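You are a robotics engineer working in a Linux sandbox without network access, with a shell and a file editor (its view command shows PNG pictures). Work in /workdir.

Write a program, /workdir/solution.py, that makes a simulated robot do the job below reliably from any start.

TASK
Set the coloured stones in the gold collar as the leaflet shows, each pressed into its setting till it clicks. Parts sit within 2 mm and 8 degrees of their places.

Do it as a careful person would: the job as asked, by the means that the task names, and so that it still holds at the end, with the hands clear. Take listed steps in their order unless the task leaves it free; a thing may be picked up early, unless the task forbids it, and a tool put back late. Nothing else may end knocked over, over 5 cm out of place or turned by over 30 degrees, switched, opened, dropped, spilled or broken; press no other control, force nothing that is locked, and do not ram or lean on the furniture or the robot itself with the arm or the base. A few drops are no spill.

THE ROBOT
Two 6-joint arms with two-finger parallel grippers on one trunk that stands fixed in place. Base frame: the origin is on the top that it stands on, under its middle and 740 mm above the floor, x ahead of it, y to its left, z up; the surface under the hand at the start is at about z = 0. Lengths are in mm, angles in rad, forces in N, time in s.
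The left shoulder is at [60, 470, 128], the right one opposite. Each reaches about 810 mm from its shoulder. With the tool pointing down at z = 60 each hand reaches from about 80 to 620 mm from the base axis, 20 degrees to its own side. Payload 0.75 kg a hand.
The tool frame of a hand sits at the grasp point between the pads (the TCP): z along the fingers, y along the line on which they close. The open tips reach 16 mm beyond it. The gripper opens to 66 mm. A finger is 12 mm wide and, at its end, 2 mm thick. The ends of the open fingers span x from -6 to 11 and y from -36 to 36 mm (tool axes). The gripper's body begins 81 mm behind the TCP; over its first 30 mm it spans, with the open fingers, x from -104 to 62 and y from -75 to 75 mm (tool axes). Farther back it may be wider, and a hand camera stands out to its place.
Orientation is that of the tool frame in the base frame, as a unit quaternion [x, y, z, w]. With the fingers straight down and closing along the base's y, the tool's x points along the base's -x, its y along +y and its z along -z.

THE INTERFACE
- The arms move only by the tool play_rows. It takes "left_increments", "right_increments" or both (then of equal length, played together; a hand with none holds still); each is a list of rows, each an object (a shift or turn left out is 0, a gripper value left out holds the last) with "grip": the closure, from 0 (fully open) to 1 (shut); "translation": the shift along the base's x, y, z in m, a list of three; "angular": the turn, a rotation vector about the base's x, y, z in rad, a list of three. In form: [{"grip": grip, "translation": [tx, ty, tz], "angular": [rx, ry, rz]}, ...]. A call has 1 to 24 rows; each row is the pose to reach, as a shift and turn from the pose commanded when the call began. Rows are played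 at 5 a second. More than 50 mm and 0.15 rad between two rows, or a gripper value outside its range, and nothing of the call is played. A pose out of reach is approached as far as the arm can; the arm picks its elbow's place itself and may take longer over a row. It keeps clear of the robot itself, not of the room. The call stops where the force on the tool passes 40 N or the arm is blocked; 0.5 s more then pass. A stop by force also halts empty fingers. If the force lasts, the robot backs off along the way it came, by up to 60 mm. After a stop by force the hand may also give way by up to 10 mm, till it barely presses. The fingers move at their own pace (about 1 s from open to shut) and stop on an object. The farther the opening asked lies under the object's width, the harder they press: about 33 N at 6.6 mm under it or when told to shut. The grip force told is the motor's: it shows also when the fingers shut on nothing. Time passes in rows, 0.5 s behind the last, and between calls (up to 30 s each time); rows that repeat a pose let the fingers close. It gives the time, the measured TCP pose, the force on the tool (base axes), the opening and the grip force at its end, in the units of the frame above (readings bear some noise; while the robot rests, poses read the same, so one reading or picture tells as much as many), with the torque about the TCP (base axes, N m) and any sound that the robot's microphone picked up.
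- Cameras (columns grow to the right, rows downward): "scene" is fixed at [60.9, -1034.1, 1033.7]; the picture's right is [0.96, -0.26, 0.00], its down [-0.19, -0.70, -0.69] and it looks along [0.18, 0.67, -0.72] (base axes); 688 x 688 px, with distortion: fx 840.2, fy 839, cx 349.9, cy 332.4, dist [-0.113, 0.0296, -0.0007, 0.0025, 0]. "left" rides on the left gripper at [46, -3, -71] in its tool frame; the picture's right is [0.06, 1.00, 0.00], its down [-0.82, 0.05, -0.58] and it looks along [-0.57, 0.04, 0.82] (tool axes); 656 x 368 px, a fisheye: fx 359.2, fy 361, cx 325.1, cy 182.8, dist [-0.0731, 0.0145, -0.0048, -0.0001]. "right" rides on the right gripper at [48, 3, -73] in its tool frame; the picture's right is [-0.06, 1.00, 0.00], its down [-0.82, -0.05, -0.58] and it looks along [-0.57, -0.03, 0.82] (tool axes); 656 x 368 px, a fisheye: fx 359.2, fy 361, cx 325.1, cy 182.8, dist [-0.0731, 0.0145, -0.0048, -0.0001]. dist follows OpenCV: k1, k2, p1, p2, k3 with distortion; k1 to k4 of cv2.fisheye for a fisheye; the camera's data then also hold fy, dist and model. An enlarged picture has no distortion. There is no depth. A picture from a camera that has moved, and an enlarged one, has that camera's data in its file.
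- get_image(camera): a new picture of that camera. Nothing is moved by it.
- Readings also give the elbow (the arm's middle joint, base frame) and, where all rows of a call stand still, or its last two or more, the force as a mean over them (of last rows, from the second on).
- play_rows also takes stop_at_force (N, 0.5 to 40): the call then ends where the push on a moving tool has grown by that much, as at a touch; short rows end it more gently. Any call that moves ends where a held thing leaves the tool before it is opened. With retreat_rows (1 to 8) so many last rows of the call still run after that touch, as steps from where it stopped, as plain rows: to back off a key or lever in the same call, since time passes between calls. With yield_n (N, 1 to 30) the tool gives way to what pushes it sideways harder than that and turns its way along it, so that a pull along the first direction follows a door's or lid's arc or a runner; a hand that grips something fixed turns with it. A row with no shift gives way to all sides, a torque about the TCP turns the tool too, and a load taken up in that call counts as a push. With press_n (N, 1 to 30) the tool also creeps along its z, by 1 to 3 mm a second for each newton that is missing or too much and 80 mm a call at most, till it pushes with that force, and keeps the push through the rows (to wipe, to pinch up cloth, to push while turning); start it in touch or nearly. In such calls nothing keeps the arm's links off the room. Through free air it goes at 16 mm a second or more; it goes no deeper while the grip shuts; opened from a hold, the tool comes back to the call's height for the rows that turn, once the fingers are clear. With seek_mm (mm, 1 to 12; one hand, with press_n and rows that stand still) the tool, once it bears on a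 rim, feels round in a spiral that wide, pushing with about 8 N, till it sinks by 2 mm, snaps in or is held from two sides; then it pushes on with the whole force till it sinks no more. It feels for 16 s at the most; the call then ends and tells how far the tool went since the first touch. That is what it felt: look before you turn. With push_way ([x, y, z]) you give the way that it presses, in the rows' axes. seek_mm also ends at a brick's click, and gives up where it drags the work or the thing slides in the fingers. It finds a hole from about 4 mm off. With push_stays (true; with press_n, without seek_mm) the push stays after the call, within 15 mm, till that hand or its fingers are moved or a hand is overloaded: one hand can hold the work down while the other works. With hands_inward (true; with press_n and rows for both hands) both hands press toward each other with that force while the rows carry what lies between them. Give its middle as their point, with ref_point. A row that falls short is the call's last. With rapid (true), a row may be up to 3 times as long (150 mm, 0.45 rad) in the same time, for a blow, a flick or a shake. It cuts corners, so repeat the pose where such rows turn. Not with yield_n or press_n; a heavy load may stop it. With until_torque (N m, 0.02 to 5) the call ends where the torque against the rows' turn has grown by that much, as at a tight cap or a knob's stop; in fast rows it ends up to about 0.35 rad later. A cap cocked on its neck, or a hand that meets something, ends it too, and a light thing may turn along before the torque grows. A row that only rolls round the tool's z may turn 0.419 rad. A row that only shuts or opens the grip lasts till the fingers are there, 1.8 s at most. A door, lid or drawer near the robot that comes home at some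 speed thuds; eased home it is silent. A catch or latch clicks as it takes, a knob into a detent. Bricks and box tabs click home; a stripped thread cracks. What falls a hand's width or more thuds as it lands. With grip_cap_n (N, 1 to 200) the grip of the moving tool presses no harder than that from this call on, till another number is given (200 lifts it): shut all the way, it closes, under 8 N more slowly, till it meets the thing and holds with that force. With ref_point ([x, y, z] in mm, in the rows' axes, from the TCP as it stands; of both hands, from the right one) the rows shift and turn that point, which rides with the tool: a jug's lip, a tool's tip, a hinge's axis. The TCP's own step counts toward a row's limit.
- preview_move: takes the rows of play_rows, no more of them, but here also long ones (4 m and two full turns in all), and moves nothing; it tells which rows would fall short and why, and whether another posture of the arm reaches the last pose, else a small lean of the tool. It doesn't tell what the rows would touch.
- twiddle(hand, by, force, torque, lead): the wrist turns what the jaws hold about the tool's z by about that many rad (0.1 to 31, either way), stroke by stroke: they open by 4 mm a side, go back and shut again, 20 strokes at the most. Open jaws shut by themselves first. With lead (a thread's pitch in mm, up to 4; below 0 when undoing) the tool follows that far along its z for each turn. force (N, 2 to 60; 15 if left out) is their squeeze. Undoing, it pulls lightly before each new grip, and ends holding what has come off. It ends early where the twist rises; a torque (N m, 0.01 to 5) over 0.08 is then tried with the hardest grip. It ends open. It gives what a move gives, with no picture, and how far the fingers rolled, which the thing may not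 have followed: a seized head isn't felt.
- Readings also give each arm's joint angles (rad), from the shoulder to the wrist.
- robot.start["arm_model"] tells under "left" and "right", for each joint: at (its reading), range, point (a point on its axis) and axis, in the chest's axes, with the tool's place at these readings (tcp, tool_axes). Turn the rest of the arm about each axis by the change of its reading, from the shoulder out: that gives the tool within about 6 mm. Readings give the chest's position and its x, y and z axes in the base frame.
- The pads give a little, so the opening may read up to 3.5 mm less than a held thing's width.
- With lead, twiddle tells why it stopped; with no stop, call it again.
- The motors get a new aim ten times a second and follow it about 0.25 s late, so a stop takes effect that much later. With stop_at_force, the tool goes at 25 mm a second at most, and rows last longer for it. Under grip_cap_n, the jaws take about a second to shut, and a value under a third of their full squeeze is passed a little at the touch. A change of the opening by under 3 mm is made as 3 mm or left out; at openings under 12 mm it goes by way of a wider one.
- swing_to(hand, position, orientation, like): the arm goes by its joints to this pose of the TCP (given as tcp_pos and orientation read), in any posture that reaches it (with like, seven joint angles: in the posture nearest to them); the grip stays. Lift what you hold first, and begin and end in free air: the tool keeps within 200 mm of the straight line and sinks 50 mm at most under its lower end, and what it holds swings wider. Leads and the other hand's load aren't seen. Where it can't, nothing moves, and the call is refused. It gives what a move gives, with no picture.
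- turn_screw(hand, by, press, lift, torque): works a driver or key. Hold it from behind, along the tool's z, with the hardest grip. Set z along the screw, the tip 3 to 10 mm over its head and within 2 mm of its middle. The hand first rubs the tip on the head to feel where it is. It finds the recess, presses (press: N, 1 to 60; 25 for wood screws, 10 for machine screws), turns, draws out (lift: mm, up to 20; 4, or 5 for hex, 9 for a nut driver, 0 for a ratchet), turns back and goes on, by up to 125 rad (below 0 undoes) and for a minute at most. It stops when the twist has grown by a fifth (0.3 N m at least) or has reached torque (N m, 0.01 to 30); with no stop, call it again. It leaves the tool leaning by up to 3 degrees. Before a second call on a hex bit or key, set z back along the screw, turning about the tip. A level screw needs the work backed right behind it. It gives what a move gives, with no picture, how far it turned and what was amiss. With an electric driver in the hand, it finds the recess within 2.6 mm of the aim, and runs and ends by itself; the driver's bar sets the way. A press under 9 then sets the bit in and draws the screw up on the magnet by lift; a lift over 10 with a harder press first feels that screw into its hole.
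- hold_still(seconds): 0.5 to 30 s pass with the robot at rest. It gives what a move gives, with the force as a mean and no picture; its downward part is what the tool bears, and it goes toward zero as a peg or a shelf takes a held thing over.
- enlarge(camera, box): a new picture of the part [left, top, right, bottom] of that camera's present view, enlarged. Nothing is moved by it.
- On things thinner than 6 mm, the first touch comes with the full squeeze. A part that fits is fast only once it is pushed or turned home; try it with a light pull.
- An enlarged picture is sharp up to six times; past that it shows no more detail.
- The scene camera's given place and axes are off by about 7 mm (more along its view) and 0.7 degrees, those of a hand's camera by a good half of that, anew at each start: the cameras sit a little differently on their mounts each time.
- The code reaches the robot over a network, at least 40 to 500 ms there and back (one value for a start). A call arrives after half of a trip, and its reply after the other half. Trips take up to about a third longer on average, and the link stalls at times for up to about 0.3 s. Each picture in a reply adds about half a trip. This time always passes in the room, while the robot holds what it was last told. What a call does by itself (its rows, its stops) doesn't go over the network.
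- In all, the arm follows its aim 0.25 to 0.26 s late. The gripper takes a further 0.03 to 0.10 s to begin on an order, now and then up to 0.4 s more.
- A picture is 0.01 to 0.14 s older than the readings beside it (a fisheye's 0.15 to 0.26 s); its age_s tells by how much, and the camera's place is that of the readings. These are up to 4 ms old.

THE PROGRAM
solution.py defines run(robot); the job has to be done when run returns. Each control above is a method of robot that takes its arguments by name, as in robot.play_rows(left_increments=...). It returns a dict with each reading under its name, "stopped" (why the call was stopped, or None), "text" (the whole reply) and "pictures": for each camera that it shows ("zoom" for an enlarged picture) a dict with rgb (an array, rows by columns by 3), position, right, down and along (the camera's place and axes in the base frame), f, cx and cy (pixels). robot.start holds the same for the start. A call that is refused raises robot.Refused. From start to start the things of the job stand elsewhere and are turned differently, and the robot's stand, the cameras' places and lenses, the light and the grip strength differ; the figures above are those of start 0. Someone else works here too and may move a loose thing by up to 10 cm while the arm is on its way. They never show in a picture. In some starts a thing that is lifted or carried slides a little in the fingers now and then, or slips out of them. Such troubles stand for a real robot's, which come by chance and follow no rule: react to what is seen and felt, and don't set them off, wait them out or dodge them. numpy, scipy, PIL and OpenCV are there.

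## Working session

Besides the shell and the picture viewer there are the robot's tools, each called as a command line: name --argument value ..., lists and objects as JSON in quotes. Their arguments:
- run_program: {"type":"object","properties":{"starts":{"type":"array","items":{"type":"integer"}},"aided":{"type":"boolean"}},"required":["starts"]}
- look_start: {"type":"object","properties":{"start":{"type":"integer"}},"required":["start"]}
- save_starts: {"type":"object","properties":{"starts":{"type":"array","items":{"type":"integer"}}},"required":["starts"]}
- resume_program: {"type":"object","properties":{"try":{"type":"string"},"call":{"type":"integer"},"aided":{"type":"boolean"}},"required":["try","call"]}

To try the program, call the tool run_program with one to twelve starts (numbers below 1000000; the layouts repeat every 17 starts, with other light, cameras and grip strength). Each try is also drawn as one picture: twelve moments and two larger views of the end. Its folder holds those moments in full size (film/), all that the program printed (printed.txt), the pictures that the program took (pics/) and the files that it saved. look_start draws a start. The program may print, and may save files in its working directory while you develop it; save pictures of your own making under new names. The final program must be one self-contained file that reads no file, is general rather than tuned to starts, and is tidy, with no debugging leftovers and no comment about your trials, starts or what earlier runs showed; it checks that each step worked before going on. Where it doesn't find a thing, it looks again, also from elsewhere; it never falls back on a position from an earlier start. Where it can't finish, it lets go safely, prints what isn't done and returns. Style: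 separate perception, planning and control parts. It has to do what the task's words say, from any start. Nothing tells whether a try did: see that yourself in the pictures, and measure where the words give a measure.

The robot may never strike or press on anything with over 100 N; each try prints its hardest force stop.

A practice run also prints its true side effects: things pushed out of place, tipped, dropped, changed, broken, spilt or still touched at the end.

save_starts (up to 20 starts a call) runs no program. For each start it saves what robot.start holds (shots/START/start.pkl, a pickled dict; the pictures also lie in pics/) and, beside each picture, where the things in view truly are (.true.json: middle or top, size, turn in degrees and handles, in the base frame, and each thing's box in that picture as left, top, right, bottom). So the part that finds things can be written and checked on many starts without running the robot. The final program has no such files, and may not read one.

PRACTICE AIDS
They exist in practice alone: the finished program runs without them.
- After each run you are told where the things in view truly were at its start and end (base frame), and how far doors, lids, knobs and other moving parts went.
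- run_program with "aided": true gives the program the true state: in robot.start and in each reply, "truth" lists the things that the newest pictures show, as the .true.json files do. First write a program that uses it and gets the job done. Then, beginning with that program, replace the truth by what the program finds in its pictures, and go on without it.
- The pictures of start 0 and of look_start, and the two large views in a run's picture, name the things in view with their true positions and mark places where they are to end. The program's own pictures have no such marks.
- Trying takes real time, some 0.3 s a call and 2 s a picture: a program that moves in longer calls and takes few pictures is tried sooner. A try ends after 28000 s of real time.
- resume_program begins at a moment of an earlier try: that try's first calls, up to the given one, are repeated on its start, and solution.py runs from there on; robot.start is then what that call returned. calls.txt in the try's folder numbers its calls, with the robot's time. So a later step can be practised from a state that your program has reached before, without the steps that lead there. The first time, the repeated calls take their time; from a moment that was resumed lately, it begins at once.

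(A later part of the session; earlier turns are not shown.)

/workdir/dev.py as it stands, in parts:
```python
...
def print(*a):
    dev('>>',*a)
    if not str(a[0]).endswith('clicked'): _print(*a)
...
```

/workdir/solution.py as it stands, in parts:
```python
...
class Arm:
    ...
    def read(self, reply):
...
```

run_program --starts '[1020,1021,1022,1023,1024,1025,1026,1027,1028,1029]'

```text
start 1020: the program ran to its end; ended at 1193 s after 735 calls; force stops 0; side effects: none; picture: runs/049_start1020/film.png
truly, at the start (base frame, mm): white round stone middle [321.0, -398.0, 10.0], turned -91.0 degrees; green square stone middle [154.0, 143.0, 10.0], turned 80.0 degrees; yellow round stone middle [211.0, 133.0, 10.0], turned 17.0 degrees; red square stone middle [342.0, -441.0, 10.0], turned -58.0 degrees; yellow round stone middle [264.0, -388.0, 10.0], turned -22.0 degrees; green square stone middle [140.0, 66.0, 10.0], turned 75.0 degrees; white round stone middle [307.0, -475.0, 10.0], turned 62.0 degrees; blue oval stone middle [197.0, 56.0, 10.0], turned 52.0 degrees; teal oval stone middle [231.0, 90.0, 10.0], turned -29.0 degrees; red oval stone middle [175.0, 100.0, 10.0], turned -11.0 degrees; red oval stone middle [229.0, -421.0, 10.0], turned 22.0 degrees; teal oval stone middle [119.0, 110.0, 10.0], turned -89.0 degrees; blue oval stone middle [250.0, -465.0, 10.0], turned 0.0 degrees; leaflet middle [554.0, 560.0, 133.0], turned -90.0 degrees; stone tray middle [286.0, -431.0, 6.0], turned -100.0 degrees; white ladybird earring middle [409.0, 347.0, 5.0], turned -48.0 degrees
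truly, at the end (base frame, mm): white round stone middle [284.0, -239.0, 27.0], turned -91.0 degrees; green square stone middle [261.0, -118.0, 27.0], turned 46.0 degrees; yellow round stone middle [245.0, -142.0, 27.0], turned 17.0 degrees; red square stone middle [240.0, -170.0, 27.0], turned -180.0 degrees; yellow round stone middle [245.0, -198.0, 27.0], turned -19.0 degrees; green square stone middle [261.0, -222.0, 27.0], turned 44.0 degrees; white round stone middle [284.0, -102.0, 27.0], turned 59.0 degrees; blue oval stone middle [255.0, -255.0, 27.0], turned -36.0 degrees; teal oval stone middle [228.0, -227.0, 27.0], turned -56.0 degrees; red oval stone middle [213.0, -150.0, 27.0], turned 79.0 degrees; red oval stone middle [213.0, -190.0, 27.0], turned 101.0 degrees; teal oval stone middle [228.0, -113.0, 27.0], turned -123.0 degrees; blue oval stone middle [255.0, -85.0, 27.0], turned 35.0 degrees; stone tray middle [286.0, -431.0, 6.0], turned -100.0 degrees; drying card middle [275.0, 560.0, 6.0], turned -90.0 degrees; red ladybird earring middle [271.0, 349.0, 5.0], turned -129.0 degrees
white round stone at -66 degrees: clicked
white round stone at +66 degrees: clicked
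green square stone at -44 degrees: clicked
green square stone at +44 degrees: clicked
yellow round stone at -22 degrees: clicked
yellow round stone at +22 degrees: clicked
red square stone at +0 degrees: clicked
blue oval stone at -55 degrees: clicked
blue oval stone at +55 degrees: clicked
teal oval stone at -33 degrees: clicked
teal oval stone at +33 degrees: clicked
red oval stone at -11 degrees: the stone met the bezel's rim
red oval stone at -11 degrees: clicked
red oval stone at +11 degrees: clicked
All stones are set and have clicked.

start 1021: the program ran to its end; ended at 1360 s after 791 calls; force stops 0; side effects: none; picture: runs/049_start1021/film.png
truly, at the start (base frame, mm): white round stone middle [292.0, -309.0, 10.0], turned -107.0 degrees; green square stone middle [371.0, 206.0, 10.0], turned 94.0 degrees; yellow round stone middle [429.0, 211.0, 10.0], turned 31.0 degrees; red square stone middle [300.0, -356.0, 10.0], turned -73.0 degrees; yellow round stone middle [239.0, -284.0, 10.0], turned -37.0 degrees; green square stone middle [377.0, 129.0, 10.0], turned 89.0 degrees; white round stone middle [258.0, -379.0, 10.0], turned 46.0 degrees; blue oval stone middle [434.0, 133.0, 10.0], turned 66.0 degrees; teal oval stone middle [460.0, 174.0, 10.0], turned -15.0 degrees; red oval stone middle [403.0, 170.0, 10.0], turned 3.0 degrees; red oval stone middle [197.0, -307.0, 10.0], turned 6.0 degrees; teal oval stone middle [346.0, 166.0, 10.0], turned -75.0 degrees; blue oval stone middle [206.0, -355.0, 10.0], turned -15.0 degrees; white ladybird earring middle [409.0, 447.0, 5.0], turned -48.0 degrees; red ladybird earring middle [344.0, 446.0, 5.0], turned -132.0 degrees; stone tray middle [249.0, -332.0, 6.0],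 turned -115.0 degrees
truly, at the end (base frame, mm): white round stone middle [284.0, -139.0, 27.0], turned -106.0 degrees; green square stone middle [261.0, -18.0, 27.0], turned 136.0 degrees; yellow round stone middle [245.0, -42.0, 27.0], turned 32.0 degrees; red square stone middle [240.0, -70.0, 27.0], turned -92.0 degrees; yellow round stone middle [245.0, -98.0, 27.0], turned -36.0 degrees; green square stone middle [261.0, -122.0, 27.0], turned 44.0 degrees; white round stone middle [284.0, -2.0, 27.0], turned 47.0 degrees; blue oval stone middle [255.0, 15.0, 27.0], turned 35.0 degrees; teal oval stone middle [228.0, -13.0, 27.0], turned -124.0 degrees; red oval stone middle [213.0, -50.0, 27.0], turned 79.0 degrees; red oval stone middle [213.0, -90.0, 27.0], turned -80.0 degrees; teal oval stone middle [228.0, -127.0, 27.0], turned -53.0 degrees; blue oval stone middle [255.0, -155.0, 27.0], turned -34.0 degrees; red ladybird earring middle [344.0, 446.0, 5.0], turned -132.0 degrees; red ladybird earring middle [271.0, 449.0, 5.0], turned -129.0 degrees; white ladybird earring middle [339.0, 379.0, 5.0], turned -102.0 degrees
white round stone at -66 degrees: clicked
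white round stone at +66 degrees: clicked
green square stone at -44 degrees: clicked
green square stone at +44 degrees: clicked
yellow round stone at -22 degrees: clicked
yellow round stone at +22 degrees: the stone is not where it was
yellow round stone at +22 degrees: clicked
red square stone at +0 degrees: clicked
blue oval stone at -55 degrees: clicked
blue oval stone at +55 degrees: clicked
teal oval stone at -33 degrees: clicked
teal oval stone at +33 degrees: clicked
red oval stone at -11 degrees: clicked
red oval stone at +11 degrees: clicked
All stones are set and have clicked.

start 1022: the program ran to its end; ended at 1330 s after 797 calls; force stops 0; side effects: none; picture: runs/049_start1022/film.png
truly, at the start (base frame, mm): white round stone middle [338.0, -325.0, 10.0], turned -94.0 degrees; green square stone middle [259.0, 216.0, 10.0], turned 121.0 degrees; yellow round stone middle [309.0, 246.0, 10.0], turned 58.0 degrees; red square stone middle [357.0, -369.0, 10.0], turned -60.0 degrees; yellow round stone middle [282.0, -312.0, 10.0], turned -24.0 degrees; green square stone middle [299.0, 149.0, 10.0], turned 116.0 degrees; white round stone middle [321.0, -401.0, 10.0], turned 59.0 degrees; blue oval stone middle [348.0, 178.0, 10.0], turned 93.0 degrees; teal oval stone middle [353.0, 226.0, 10.0], turned 11.0 degrees; red oval stone middle [304.0, 197.0, 10.0], turned 29.0 degrees; red oval stone middle [246.0, -344.0, 10.0], turned 19.0 degrees; teal oval stone middle [255.0, 168.0, 10.0], turned -48.0 degrees; blue oval stone middle [265.0, -388.0, 10.0], turned -3.0 degrees; white ladybird earring middle [409.0, 447.0, 5.0], turned -48.0 degrees; red ladybird earring middle [344.0, 446.0, 5.0], turned -132.0 degrees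; green ladybird earring middle [412.0, 373.0, 5.0], turned -109.0 degrees
truly, at the end (base frame, mm): white round stone middle [284.0, -139.0, 27.0], turned -109.0 degrees; green square stone middle [261.0, -18.0, 27.0], turned 136.0 degrees; yellow round stone middle [245.0, -42.0, 27.0], turned 57.0 degrees; red square stone middle [240.0, -70.0, 27.0], turned -179.0 degrees; yellow round stone middle [245.0, -98.0, 27.0], turned -25.0 degrees; green square stone middle [261.0, -122.0, 27.0], turned 134.0 degrees; white round stone middle [284.0, -2.0, 27.0], turned 59.0 degrees; blue oval stone middle [255.0, -155.0, 27.0], turned 146.0 degrees; teal oval stone middle [228.0, -13.0, 27.0], turned 57.0 degrees; red oval stone middle [213.0, -50.0, 27.0], turned 83.0 degrees; red oval stone middle [213.0, -90.0, 27.0], turned 104.0 degrees; teal oval stone middle [228.0, -127.0, 27.0], turned -55.0 degrees; blue oval stone middle [255.0, 15.0, 27.0], turned 35.0 degrees; red ladybird earring middle [344.0, 446.0, 5.0], turned -132.0 degrees; red ladybird earring middle [271.0, 449.0, 5.0], turned -129.0 degrees; white ladybird earring middle [339.0, 379.0, 5.0], turned -102.0 degrees
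white round stone at -66 degrees: clicked
white round stone at +66 degrees: clicked
green square stone at -44 degrees: clicked
green square stone at +44 degrees: the stone is not where it was
green square stone at +44 degrees: clicked
yellow round stone at -22 degrees: clicked
yellow round stone at +22 degrees: clicked
red square stone at +0 degrees: clicked
blue oval stone at -55 degrees: clicked
blue oval stone at +55 degrees: clicked
teal oval stone at -33 degrees: clicked
teal oval stone at +33 degrees: clicked
red oval stone at -11 degrees: clicked
red oval stone at +11 degrees: clicked
All stones are set and have clicked.

start 1023: the program ran to its end; ended at 1428 s after 838 calls; force stops 0; side effects: none; picture: runs/049_start1023/film.png
truly, at the start (base frame, mm): white round stone middle [301.0, -368.0, 10.0], turned -76.0 degrees; green square stone middle [214.0, 180.0, 10.0], turned 92.0 degrees; yellow round stone middle [272.0, 182.0, 10.0], turned 30.0 degrees; red square stone middle [333.0, -405.0, 10.0], turned -42.0 degrees; yellow round stone middle [244.0, -374.0, 10.0], turned -6.0 degrees; green square stone middle [217.0, 102.0, 10.0], turned 88.0 degrees; white round stone middle [309.0, -446.0, 10.0], turned 77.0 degrees; blue oval stone middle [275.0, 104.0, 10.0], turned 64.0 degrees; teal oval stone middle [302.0, 145.0, 10.0], turned -17.0 degrees; red oval stone middle [245.0, 142.0, 10.0], turned 1.0 degrees; red oval stone middle [219.0, -415.0, 10.0], turned 37.0 degrees; teal oval stone middle [188.0, 140.0, 10.0], turned -77.0 degrees; blue oval stone middle [251.0, -452.0, 10.0], turned 15.0 degrees; leaflet middle [554.0, 610.0, 133.0], turned -90.0 degrees; white ladybird earring middle [409.0, 397.0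, 5.0], turned -48.0 degrees; red ladybird earring middle [344.0, 396.0, 5.0], turned -132.0 degrees
truly, at the end (base frame, mm): white round stone middle [284.0, -189.0, 27.0], turned -79.0 degrees; green square stone middle [261.0, -68.0, 27.0], turned 136.0 degrees; yellow round stone middle [245.0, -92.0, 27.0], turned 32.0 degrees; red square stone middle [240.0, -120.0, 27.0], turned 90.0 degrees; yellow round stone middle [245.0, -148.0, 27.0], turned -7.0 degrees; green square stone middle [261.0, -172.0, 27.0], turned 45.0 degrees; white round stone middle [284.0, -52.0, 27.0], turned 79.0 degrees; blue oval stone middle [255.0, -205.0, 27.0], turned 144.0 degrees; teal oval stone middle [228.0, -63.0, 27.0], turned -123.0 degrees; red oval stone middle [213.0, -140.0, 27.0], turned -78.0 degrees; red oval stone middle [213.0, -100.0, 27.0], turned 80.0 degrees; teal oval stone middle [228.0, -177.0, 27.0], turned -57.0 degrees; blue oval stone middle [255.0, -35.0, 27.0], turned 36.0 degrees; stone tray middle [276.0, -410.0, 6.0], turned -85.0 degrees; red ladybird earring middle [344.0, 396.0, 5.0], turned -132.0 degrees; red ladybird earring middle [271.0, 399.0, 5.0], turned -129.0 degrees
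white round stone at -66 degrees: clicked
white round stone at +66 degrees: clicked
green square stone at -44 degrees: clicked
green square stone at +44 degrees: clicked
yellow round stone at -22 degrees: clicked
yellow round stone at +22 degrees: clicked
red square stone at +0 degrees: clicked
blue oval stone at -55 degrees: clicked
blue oval stone at +55 degrees: clicked
teal oval stone at -33 degrees: clicked
teal oval stone at +33 degrees: clicked
red oval stone at -11 degrees: clicked
red oval stone at +11 degrees: the right arm was stopped: out of reach
red oval stone at +11 degrees: clicked
All stones are set and have clicked.

start 1024: the program ran to its end; ended at 1209 s after 782 calls; force stops 0; side effects: none; picture: runs/049_start1024/film.png
truly, at the start (base frame, mm): white round stone middle [359.0, -316.0, 10.0], turned -88.0 degrees; green square stone middle [241.0, 258.0, 10.0], turned 65.0 degrees; yellow round stone middle [294.0, 234.0, 10.0], turned 3.0 degrees; red square stone middle [382.0, -358.0, 10.0], turned -55.0 degrees; yellow round stone middle [301.0, -309.0, 10.0], turned -18.0 degrees; green square stone middle [208.0, 187.0, 10.0], turned 61.0 degrees; white round stone middle [350.0, -394.0, 10.0], turned 65.0 degrees; blue oval stone middle [261.0, 163.0, 10.0], turned 37.0 degrees; teal oval stone middle [303.0, 186.0, 10.0], turned -44.0 degrees; red oval stone middle [251.0, 210.0, 10.0], turned -26.0 degrees; red oval stone middle [269.0, -345.0, 10.0], turned 25.0 degrees; teal oval stone middle [199.0, 234.0, 10.0], turned -104.0 degrees; blue oval stone middle [292.0, -387.0, 10.0], turned 3.0 degrees; white ladybird earring middle [409.0, 447.0, 5.0], turned -48.0 degrees; red ladybird earring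 middle [344.0, 446.0, 5.0], turned -132.0 degrees; green ladybird earring middle [412.0, 373.0, 5.0], turned -109.0 degrees
truly, at the end (base frame, mm): white round stone middle [284.0, -139.0, 27.0], turned -118.0 degrees; green square stone middle [261.0, -18.0, 27.0], turned 46.0 degrees; yellow round stone middle [245.0, -42.0, 27.0], turned 3.0 degrees; red square stone middle [240.0, -70.0, 27.0], turned -180.0 degrees; yellow round stone middle [245.0, -98.0, 27.0], turned -19.0 degrees; green square stone middle [261.0, -122.0, 27.0], turned 44.0 degrees; white round stone middle [284.0, -2.0, 27.0], turned 81.0 degrees; blue oval stone middle [255.0, -155.0, 27.0], turned -35.0 degrees; teal oval stone middle [228.0, -127.0, 27.0], turned -56.0 degrees; red oval stone middle [213.0, -50.0, 27.0], turned -101.0 degrees; red oval stone middle [213.0, -90.0, 27.0], turned 102.0 degrees; teal oval stone middle [228.0, -13.0, 27.0], turned -123.0 degrees; blue oval stone middle [255.0, 15.0, 27.0], turned 35.0 degrees; red ladybird earring middle [271.0, 449.0, 5.0], turned -129.0 degrees; white ladybird earring middle [339.0, 379.0, 5.0], turned -102.0 degrees; green ladybird earring middle [207.0, 451.0, 5.0], turned -127.0 degrees
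white round stone at -66 degrees: clicked
white round stone at +66 degrees: clicked
green square stone at -44 degrees: clicked
green square stone at +44 degrees: clicked
yellow round stone at -22 degrees: clicked
yellow round stone at +22 degrees: clicked
red square stone at +0 degrees: clicked
blue oval stone at -55 degrees: clicked
blue oval stone at +55 degrees: clicked
teal oval stone at -33 degrees: clicked
teal oval stone at +33 degrees: clicked
red oval stone at -11 degrees: clicked
red oval stone at +11 degrees: clicked
All stones are set and have clicked.

start 1025: the program ran to its end; ended at 1266 s after 731 calls; force stops 0; side effects: none; picture: runs/049_start1025/film.png
truly, at the start (base frame, mm): white round stone middle [313.0, -281.0, 10.0], turned -50.0 degrees; green square stone middle [282.0, 223.0, 10.0], turned 72.0 degrees; yellow round stone middle [337.0, 205.0, 10.0], turned 10.0 degrees; red square stone middle [357.0, -300.0, 10.0], turned -16.0 degrees; yellow round stone middle [264.0, -311.0, 10.0], turned 20.0 degrees; green square stone middle [258.0, 149.0, 10.0], turned 68.0 degrees; white round stone middle [354.0, -348.0, 10.0], turned 103.0 degrees; blue oval stone middle [313.0, 131.0, 10.0], turned 44.0 degrees; teal oval stone middle [352.0, 160.0, 10.0], turned -37.0 degrees; red oval stone middle [297.0, 177.0, 10.0], turned -19.0 degrees; red oval stone middle [260.0, -359.0, 10.0], turned 63.0 degrees; teal oval stone middle [243.0, 195.0, 10.0], turned -97.0 degrees; blue oval stone middle [304.0, -378.0, 10.0], turned 41.0 degrees; white ladybird earring middle [409.0, 447.0, 5.0], turned -48.0 degrees; red ladybird earring middle [344.0, 446.0, 5.0], turned -132.0 degrees; green ladybird earring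 middle [412.0, 373.0, 5.0], turned -109.0 degrees
truly, at the end (base frame, mm): white round stone middle [284.0, -139.0, 27.0], turned -51.0 degrees; green square stone middle [261.0, -18.0, 27.0], turned 46.0 degrees; yellow round stone middle [245.0, -42.0, 27.0], turned 11.0 degrees; red square stone middle [240.0, -70.0, 27.0], turned 90.0 degrees; yellow round stone middle [245.0, -98.0, 27.0], turned 20.0 degrees; green square stone middle [261.0, -122.0, 27.0], turned 44.0 degrees; white round stone middle [284.0, -1.0, 27.0], turned 118.0 degrees; blue oval stone middle [255.0, -155.0, 27.0], turned -34.0 degrees; teal oval stone middle [228.0, -127.0, 27.0], turned -57.0 degrees; red oval stone middle [213.0, -90.0, 27.0], turned -80.0 degrees; red oval stone middle [213.0, -50.0, 27.0], turned 79.0 degrees; teal oval stone middle [228.0, -13.0, 27.0], turned -123.0 degrees; blue oval stone middle [255.0, 15.0, 27.0], turned 35.0 degrees; red ladybird earring middle [271.0, 449.0, 5.0], turned -129.0 degrees; red ladybird earring middle [344.0, 446.0, 5.0], turned -132.0 degrees; white ladybird earring middle [338.0, 379.0, 5.0], turned -102.0 degrees
white round stone at -66 degrees: clicked
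white round stone at +66 degrees: clicked
green square stone at -44 degrees: clicked
green square stone at +44 degrees: clicked
yellow round stone at -22 degrees: clicked
yellow round stone at +22 degrees: clicked
red square stone at +0 degrees: clicked
blue oval stone at -55 degrees: clicked
blue oval stone at +55 degrees: clicked
teal oval stone at -33 degrees: clicked
teal oval stone at +33 degrees: the stone is not where it was
teal oval stone at +33 degrees: clicked
red oval stone at -11 degrees: clicked
red oval stone at +11 degrees: clicked
All stones are set and have clicked.

start 1026: the program ran to its end; ended at 1190 s after 783 calls; force stops 0; side effects: none; picture: runs/049_start1026/film.png
truly, at the start (base frame, mm): white round stone middle [344.0, -296.0, 10.0], turned -80.0 degrees; green square stone middle [305.0, 231.0, 10.0], turned 97.0 degrees; yellow round stone middle [362.0, 238.0, 10.0], turned 34.0 degrees; red square stone middle [372.0, -334.0, 10.0], turned -47.0 degrees; yellow round stone middle [286.0, -297.0, 10.0], turned -11.0 degrees; green square stone middle [314.0, 153.0, 10.0], turned 92.0 degrees; white round stone middle [345.0, -374.0, 10.0], turned 72.0 degrees; blue oval stone middle [372.0, 160.0, 10.0], turned 69.0 degrees; teal oval stone middle [395.0, 202.0, 10.0], turned -12.0 degrees; red oval stone middle [338.0, 195.0, 10.0], turned 6.0 degrees; red oval stone middle [258.0, -336.0, 10.0], turned 33.0 degrees; teal oval stone middle [282.0, 188.0, 10.0], turned -72.0 degrees; blue oval stone middle [287.0, -375.0, 10.0], turned 11.0 degrees; white ladybird earring middle [409.0, 447.0, 5.0], turned -48.0 degrees; red ladybird earring middle [344.0, 446.0, 5.0], turned -132.0 degrees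; green ladybird earring middle [412.0, 373.0, 5.0], turned -109.0 degrees
truly, at the end (base frame, mm): white round stone middle [284.0, -139.0, 27.0], turned -96.0 degrees; green square stone middle [261.0, -18.0, 27.0], turned 135.0 degrees; yellow round stone middle [245.0, -42.0, 27.0], turned 35.0 degrees; red square stone middle [240.0, -70.0, 27.0], turned -179.0 degrees; yellow round stone middle [245.0, -98.0, 27.0], turned -11.0 degrees; green square stone middle [261.0, -122.0, 27.0], turned 135.0 degrees; white round stone middle [284.0, -2.0, 27.0], turned 86.0 degrees; blue oval stone middle [255.0, -155.0, 27.0], turned 144.0 degrees; teal oval stone middle [228.0, -13.0, 27.0], turned -124.0 degrees; red oval stone middle [213.0, -50.0, 27.0], turned 79.0 degrees; red oval stone middle [213.0, -90.0, 27.0], turned 102.0 degrees; teal oval stone middle [228.0, -127.0, 27.0], turned -56.0 degrees; blue oval stone middle [255.0, 15.0, 27.0], turned 35.0 degrees; red ladybird earring middle [344.0, 446.0, 5.0], turned -132.0 degrees; red ladybird earring middle [271.0, 449.0, 5.0], turned -129.0 degrees; white ladybird earring middle [339.0, 379.0, 5.0], turned -102.0 degrees
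white round stone at -66 degrees: clicked
white round stone at +66 degrees: clicked
green square stone at -44 degrees: the stone is not where it was
green square stone at -44 degrees: clicked
green square stone at +44 degrees: clicked
yellow round stone at -22 degrees: clicked
yellow round stone at +22 degrees: clicked
red square stone at +0 degrees: clicked
blue oval stone at -55 degrees: clicked
blue oval stone at +55 degrees: clicked
teal oval stone at -33 degrees: clicked
teal oval stone at +33 degrees: clicked
red oval stone at -11 degrees: clicked
red oval stone at +11 degrees: clicked
All stones are set and have clicked.

start 1027: the program ran to its end; ended at 1232 s after 779 calls; force stops 0; side effects: none; picture: runs/049_start1027/film.png
truly, at the start (base frame, mm): white round stone middle [305.0, -282.0, 10.0], turned -74.0 degrees; green square stone middle [367.0, 237.0, 10.0], turned 87.0 degrees; yellow round stone middle [425.0, 234.0, 10.0], turned 25.0 degrees; red square stone middle [338.0, -317.0, 10.0], turned -40.0 degrees; yellow round stone middle [248.0, -290.0, 10.0], turned -4.0 degrees; green square stone middle [363.0, 159.0, 10.0], turned 83.0 degrees; white round stone middle [315.0, -360.0, 10.0], turned 79.0 degrees; blue oval stone middle [421.0, 157.0, 10.0], turned 59.0 degrees; teal oval stone middle [451.0, 194.0, 10.0], turned -22.0 degrees; red oval stone middle [394.0, 197.0, 10.0], turned -4.0 degrees; red oval stone middle [225.0, -332.0, 10.0], turned 39.0 degrees; teal oval stone middle [337.0, 200.0, 10.0], turned -82.0 degrees; blue oval stone middle [258.0, -367.0, 10.0], turned 17.0 degrees; white ladybird earring middle [409.0, 447.0, 5.0], turned -48.0 degrees; red ladybird earring middle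 [344.0, 446.0, 5.0], turned -132.0 degrees; green ladybird earring middle [412.0, 373.0, 5.0], turned -109.0 degrees
truly, at the end (base frame, mm): white round stone middle [284.0, -139.0, 27.0], turned -75.0 degrees; green square stone middle [261.0, -18.0, 27.0], turned 46.0 degrees; yellow round stone middle [245.0, -42.0, 27.0], turned 10.0 degrees; red square stone middle [240.0, -70.0, 27.0], turned 90.0 degrees; yellow round stone middle [245.0, -98.0, 27.0], turned -5.0 degrees; green square stone middle [261.0, -122.0, 27.0], turned 45.0 degrees; white round stone middle [284.0, -1.0, 27.0], turned 81.0 degrees; blue oval stone middle [255.0, -155.0, 27.0], turned 145.0 degrees; teal oval stone middle [228.0, -13.0, 27.0], turned -124.0 degrees; red oval stone middle [213.0, -50.0, 27.0], turned 79.0 degrees; red oval stone middle [213.0, -90.0, 27.0], turned 100.0 degrees; teal oval stone middle [228.0, -127.0, 27.0], turned -57.0 degrees; blue oval stone middle [255.0, 15.0, 27.0], turned 35.0 degrees; red ladybird earring middle [344.0, 446.0, 5.0], turned -132.0 degrees; red ladybird earring middle [271.0, 449.0, 5.0], turned -129.0 degrees; white ladybird earring middle [338.0, 379.0, 5.0], turned -102.0 degrees
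white round stone at -66 degrees: clicked
white round stone at +66 degrees: clicked
green square stone at -44 degrees: clicked
green square stone at +44 degrees: clicked
yellow round stone at -22 degrees: clicked
yellow round stone at +22 degrees: clicked
red square stone at +0 degrees: clicked
blue oval stone at -55 degrees: clicked
blue oval stone at +55 degrees: clicked
teal oval stone at -33 degrees: clicked
teal oval stone at +33 degrees: clicked
red oval stone at -11 degrees: clicked
red oval stone at +11 degrees: clicked
All stones are set and have clicked.

start 1028: the program ran to its end; ended at 1200 s after 787 calls; force stops 0; side effects: none; picture: runs/049_start1028/film.png
truly, at the start (base frame, mm): white round stone middle [274.0, -297.0, 10.0], turned -98.0 degrees; green square stone middle [371.0, 248.0, 10.0], turned 57.0 degrees; yellow round stone middle [420.0, 217.0, 10.0], turned -5.0 degrees; red square stone middle [289.0, -342.0, 10.0], turned -65.0 degrees; yellow round stone middle [218.0, -279.0, 10.0], turned -29.0 degrees; green square stone middle [329.0, 182.0, 10.0], turned 53.0 degrees; white round stone middle [251.0, -371.0, 10.0], turned 54.0 degrees; blue oval stone middle [378.0, 151.0, 10.0], turned 30.0 degrees; teal oval stone middle [423.0, 169.0, 10.0], turned -52.0 degrees; red oval stone middle [375.0, 199.0, 10.0], turned -34.0 degrees; red oval stone middle [180.0, -308.0, 10.0], turned 15.0 degrees; teal oval stone middle [327.0, 230.0, 10.0], turned -111.0 degrees; blue oval stone middle [195.0, -354.0, 10.0], turned -7.0 degrees; white ladybird earring middle [409.0, 447.0, 5.0], turned -48.0 degrees; red ladybird earring middle [344.0, 446.0, 5.0], turned -132.0 degrees; green ladybird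 earring middle [412.0, 373.0, 5.0], turned -109.0 degrees
truly, at the end (base frame, mm): white round stone middle [284.0, -139.0, 27.0], turned -99.0 degrees; green square stone middle [261.0, -18.0, 27.0], turned 46.0 degrees; yellow round stone middle [245.0, -42.0, 27.0], turned -6.0 degrees; red square stone middle [240.0, -70.0, 27.0], turned -89.0 degrees; yellow round stone middle [245.0, -98.0, 27.0], turned -30.0 degrees; green square stone middle [261.0, -122.0, 27.0], turned 45.0 degrees; white round stone middle [284.0, -2.0, 27.0], turned 58.0 degrees; blue oval stone middle [255.0, -155.0, 27.0], turned -35.0 degrees; teal oval stone middle [228.0, -127.0, 27.0], turned -54.0 degrees; red oval stone middle [213.0, -50.0, 27.0], turned -101.0 degrees; red oval stone middle [213.0, -90.0, 27.0], turned 102.0 degrees; teal oval stone middle [228.0, -13.0, 27.0], turned -123.0 degrees; blue oval stone middle [255.0, 15.0, 27.0], turned 35.0 degrees; red ladybird earring middle [344.0, 446.0, 5.0], turned -132.0 degrees; red ladybird earring middle [271.0, 449.0, 5.0], turned -129.0 degrees; white ladybird earring middle [339.0, 379.0, 5.0], turned -102.0 degrees
white round stone at -66 degrees: clicked
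white round stone at +66 degrees: clicked
green square stone at -44 degrees: clicked
green square stone at +44 degrees: clicked
yellow round stone at -22 degrees: clicked
yellow round stone at +22 degrees: clicked
red square stone at +0 degrees: clicked
blue oval stone at -55 degrees: clicked
blue oval stone at +55 degrees: clicked
teal oval stone at -33 degrees: the stone is not where it was
teal oval stone at -33 degrees: clicked
teal oval stone at +33 degrees: clicked
red oval stone at -11 degrees: clicked
red oval stone at +11 degrees: clicked
All stones are set and have clicked.

start 1029: the program ran to its end; ended at 1304 s after 796 calls; force stops 0; side effects: none; picture: runs/049_start1029/film.png
truly, at the start (base frame, mm): white round stone middle [208.0, -259.0, 10.0], turned -97.0 degrees; green square stone middle [307.0, 249.0, 10.0], turned 62.0 degrees; yellow round stone middle [358.0, 222.0, 10.0], turned -1.0 degrees; red square stone middle [225.0, -304.0, 10.0], turned -63.0 degrees; yellow round stone middle [152.0, -244.0, 10.0], turned -27.0 degrees; green square stone middle [270.0, 181.0, 10.0], turned 57.0 degrees; white round stone middle [187.0, -334.0, 10.0], turned 56.0 degrees; blue oval stone middle [322.0, 153.0, 10.0], turned 34.0 degrees; teal oval stone middle [365.0, 175.0, 10.0], turned -47.0 degrees; red oval stone middle [314.0, 201.0, 10.0], turned -29.0 degrees; red oval stone middle [115.0, -274.0, 10.0], turned 16.0 degrees; teal oval stone middle [264.0, 228.0, 10.0], turned -107.0 degrees; blue oval stone middle [131.0, -319.0, 10.0], turned -6.0 degrees; white ladybird earring middle [409.0, 447.0, 5.0], turned -48.0 degrees; red ladybird earring middle [344.0, 446.0, 5.0], turned -132.0 degrees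; green ladybird earring middle [412.0, 373.0, 5.0], turned -109.0 degrees
truly, at the end (base frame, mm): white round stone middle [284.0, -139.0, 27.0], turned -98.0 degrees; green square stone middle [261.0, -18.0, 27.0], turned 46.0 degrees; yellow round stone middle [245.0, -42.0, 27.0], turned -1.0 degrees; red square stone middle [240.0, -70.0, 27.0], turned -90.0 degrees; yellow round stone middle [245.0, -98.0, 27.0], turned -27.0 degrees; green square stone middle [261.0, -122.0, 27.0], turned 45.0 degrees; white round stone middle [284.0, -1.0, 27.0], turned 57.0 degrees; blue oval stone middle [255.0, -155.0, 27.0], turned -36.0 degrees; teal oval stone middle [228.0, -127.0, 27.0], turned -56.0 degrees; red oval stone middle [213.0, -90.0, 27.0], turned -76.0 degrees; red oval stone middle [213.0, -50.0, 27.0], turned 81.0 degrees; teal oval stone middle [228.0, -13.0, 27.0], turned -123.0 degrees; blue oval stone middle [255.0, 15.0, 27.0], turned 32.0 degrees; red ladybird earring middle [271.0, 449.0, 5.0], turned -129.0 degrees; red ladybird earring middle [344.0, 446.0, 5.0], turned -132.0 degrees; white ladybird earring middle [338.0, 379.0, 5.0], turned -102.0 degrees
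white round stone at -66 degrees: clicked
white round stone at +66 degrees: clicked
green square stone at -44 degrees: clicked
green square stone at +44 degrees: clicked
yellow round stone at -22 degrees: clicked
yellow round stone at +22 degrees: clicked
red square stone at +0 degrees: clicked
blue oval stone at -55 degrees: clicked
blue oval stone at +55 degrees: clicked
teal oval stone at -33 degrees: clicked
teal oval stone at +33 degrees: clicked
red oval stone at -11 degrees: clicked
red oval stone at +11 degrees: clicked
All stones are set and have clicked.
```

```bash
cd /workdir; md5sum solution.py bak/solution_D.py runs/049_start1023/solution.py; tail -110 runs/049_start1023/calls.txt | tr '\n' ';' | cut -c1-2600; ls runs/049_start1023/pics | sort -n | tail -30 | tr '\n' ' '
```

```text
7284b25464fb9f47605fa233d5ceab1d  solution.py
7284b25464fb9f47605fa233d5ceab1d  bak/solution_D.py
7284b25464fb9f47605fa233d5ceab1d  runs/049_start1023/solution.py
729 1247.7 s play_rows;730 1249.8 s play_rows;731 1252.0 s play_rows;732 1254.2 s play_rows;733 1256.4 s play_rows;734 1258.5 s play_rows;735 1260.9 s play_rows;736 1263.1 s play_rows;737 1265.3 s play_rows;738 1267.1 s play_rows;739 1267.3 s get_image;740 1269.1 s play_rows;741 1270.8 s play_rows;742 1272.4 s play_rows;743 1274.2 s play_rows;744 1274.5 s get_image;745 1277.2 s enlarge;746 1279.0 s play_rows;747 1281.1 s play_rows;748 1283.3 s play_rows;749 1285.1 s play_rows;750 1286.2 s play_rows;751 1287.4 s play_rows;752 1288.6 s play_rows;753 1289.5 s play_rows;754 1291.2 s play_rows;755 1291.4 s preview_move;756 1295.5 s play_rows;757 1295.7 s enlarge;758 1296.5 s preview_move;759 1296.8 s preview_move;760 1297.1 s preview_move;761 1299.1 s play_rows;762 1299.4 s preview_move;763 1303.5 s play_rows;764 1303.8 s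 get_image;765 1304.9 s enlarge;766 1306.2 s preview_move;767 1306.5 s preview_move;768 1306.8 s preview_move;769 1309.8 s play_rows;770 1310.0 s enlarge;771 1310.7 s preview_move;772 1311.0 s preview_move;773 1311.3 s preview_move;774 1313.1 s play_rows;775 1313.4 s enlarge;776 1315.4 s play_rows;777 1317.6 s play_rows;778 1319.8 s play_rows;779 1322.0 s play_rows;780 1323.8 s play_rows;781 1325.4 s play_rows;782 1325.7 s preview_move;783 1327.5 s play_rows;784 1332.3 s play_rows;785 1333.9 s play_rows;786 1335.7 s play_rows;787 1337.2 s play_rows;788 1339.0 s play_rows;789 1340.6 s play_rows;790 1340.9 s preview_move;791 1342.4 s play_rows;792 1346.7 s play_rows;793 1346.9 s enlarge;794 1347.7 s preview_move;795 1349.2 s play_rows;796 1349.5 s enlarge;797 1351.5 s play_rows;798 1353.7 s play_rows;799 1355.9 s play_rows;800 1358.0 s play_rows;801 1359.8 s play_rows;802 1361.4 s play_rows;803 1363.0 s play_rows;804 1365.7 s play_rows;805 1366.0 s enlarge;806 1368.4 s play_rows;807 1368.6 s get_image;808 1372.3 s play_rows;809 1374.5 s play_rows;810 1376.7 s play_rows;811 1378.9 s play_rows;812 1379.1 s get_image;813 1383.0 s play_rows;814 1385.2 s play_rows;815 1387.3 s play_rows;816 1389.1 s play_rows;817 1389.3 s get_image;818 1391.3 s play_rows;819 1393.1 s play_rows;820 1394.6 s play_rows;821 1396.4 s play_rows;822 1396.6 s get_image;823 1399.0 s enlarge;824 1400.8 s play_rows;825 1403.0 s play_rows;826 1405.1 s play_rows;827 1407.3 s play_rows;828 1409.5 s play_rows;829 1411.7 s play_rows;830 1413.5 s play_rows;831 1414.6 s play_rows;832 1415.8 s play_rows;833 1417.0 s play_rows;834 1417.9 s play_rows;835 1419.5 s play_rows;836 1421.1 s play_rows;837 1422.7 s play_rows;838 1427.7 s play_rows;
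806_right.json 806_right.png 807_zoom.json 807_zoom.png 819_zoom.json 819_zoom.png 826_right.json 826_right.png 827_zoom.json 827_zoom.png 833_zoom.json 833_zoom.png 838_zoom.json 838_zoom.png 856_zoom.json 856_zoom.png 859_zoom.json 859_zoom.png 868_zoom.json 868_zoom.png 870_right.json 870_right.png 876_right.json 876_right.png 881_right.json 881_right.png 886_right.json 886_right.png 887_zoom.json 887_zoom.png 
```

View /workdir/runs/049_start1023/film.png

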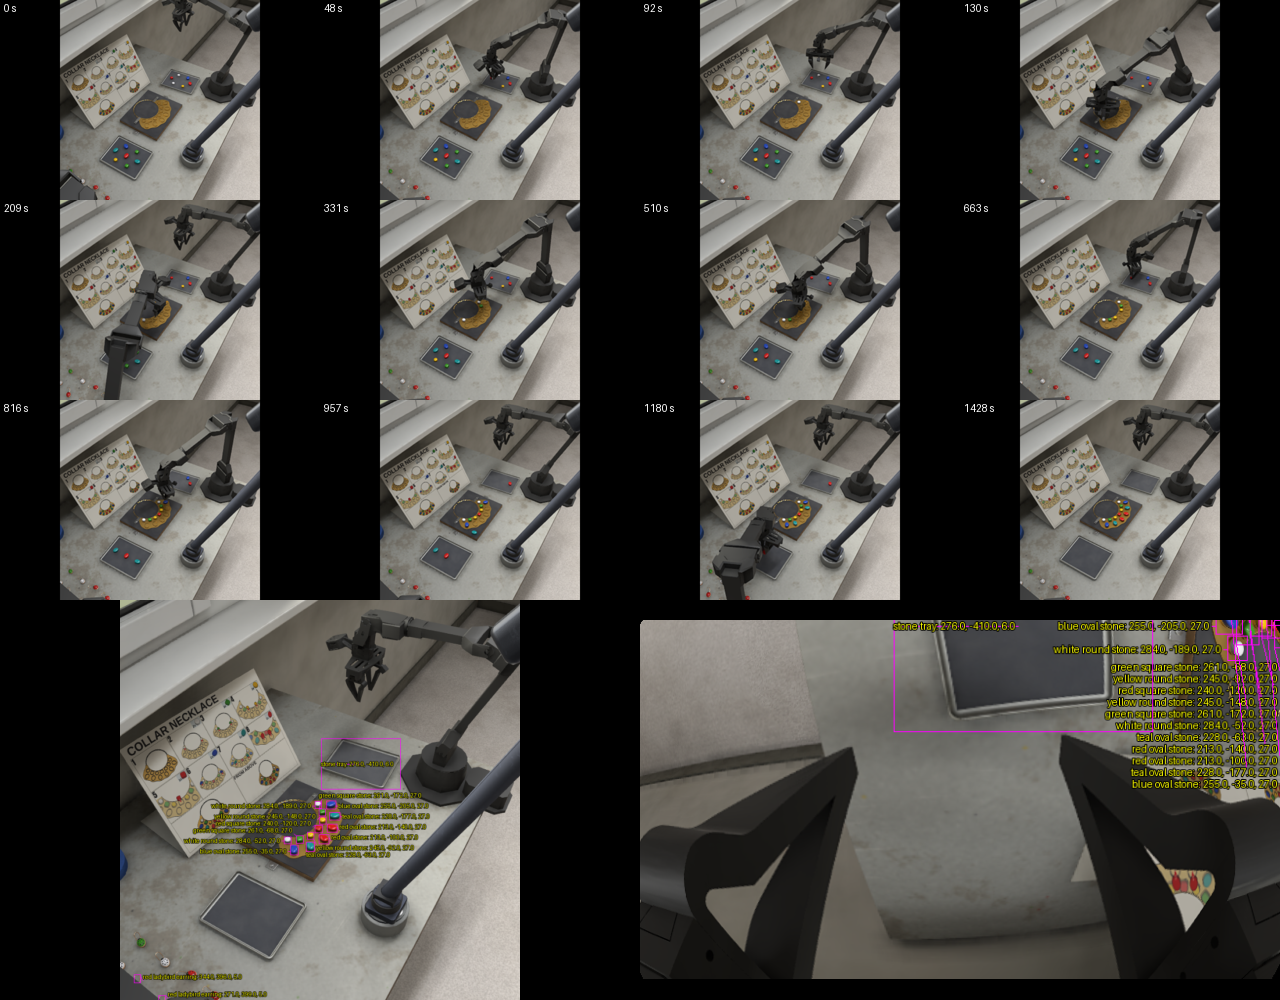

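```bash
cd /workdir && md5sum solution.py bak/solution_D.py && wc -l solution.py && python3 -c "import ast,sys; ast.parse(open('solution.py').read()); print('parses')" && grep -nE "open\(|pickle|np\.load|imread|imwrite|truth|TODO|debug" solution.py | head; grep -nE "#" solution.py | head -80
```

```text
7284b25464fb9f47605fa233d5ceab1d  solution.py
7284b25464fb9f47605fa233d5ceab1d  bak/solution_D.py
1671 solution.py
parses
1624:            self.reopen(setting)
1631:                self.reopen(setting)
1642:    def reopen(self, setting):
1650:        self.reopen(setting)
15:# ---------------------------------------------------------------------------
16:# Geometry (mm, rad; poses are 4 x 4 matrices)
17:# ---------------------------------------------------------------------------
108:# ---------------------------------------------------------------------------
109:# The things of the job
110:# ---------------------------------------------------------------------------
154:# The leaflet's steps: colour, shape, distance from the neck's middle, angles from the bib's middle.
260:# ---------------------------------------------------------------------------
261:# Perception
262:# ---------------------------------------------------------------------------
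400:# --- Fingers (the grip frame has the tool's axes and lies midway between the fingers' ends) ---
458:# --- Collar ---
540:# --- Stones ---
546:# The outline of a held stone makes it seem this much farther from the camera, and higher, than it is.
549:# Ways in which a stone may lie: its tilt, give or take how much, and the handicap on its misfit.
767:# ---------------------------------------------------------------------------
768:# Planning
769:# ---------------------------------------------------------------------------
907:# ---------------------------------------------------------------------------
908:# Control
909:# ---------------------------------------------------------------------------
1284:    # --- Sharing the bench ---
1320:    # --- Finding the collar ---
1409:    # --- Finding stones ---
1486:    # --- Handling stones ---
```

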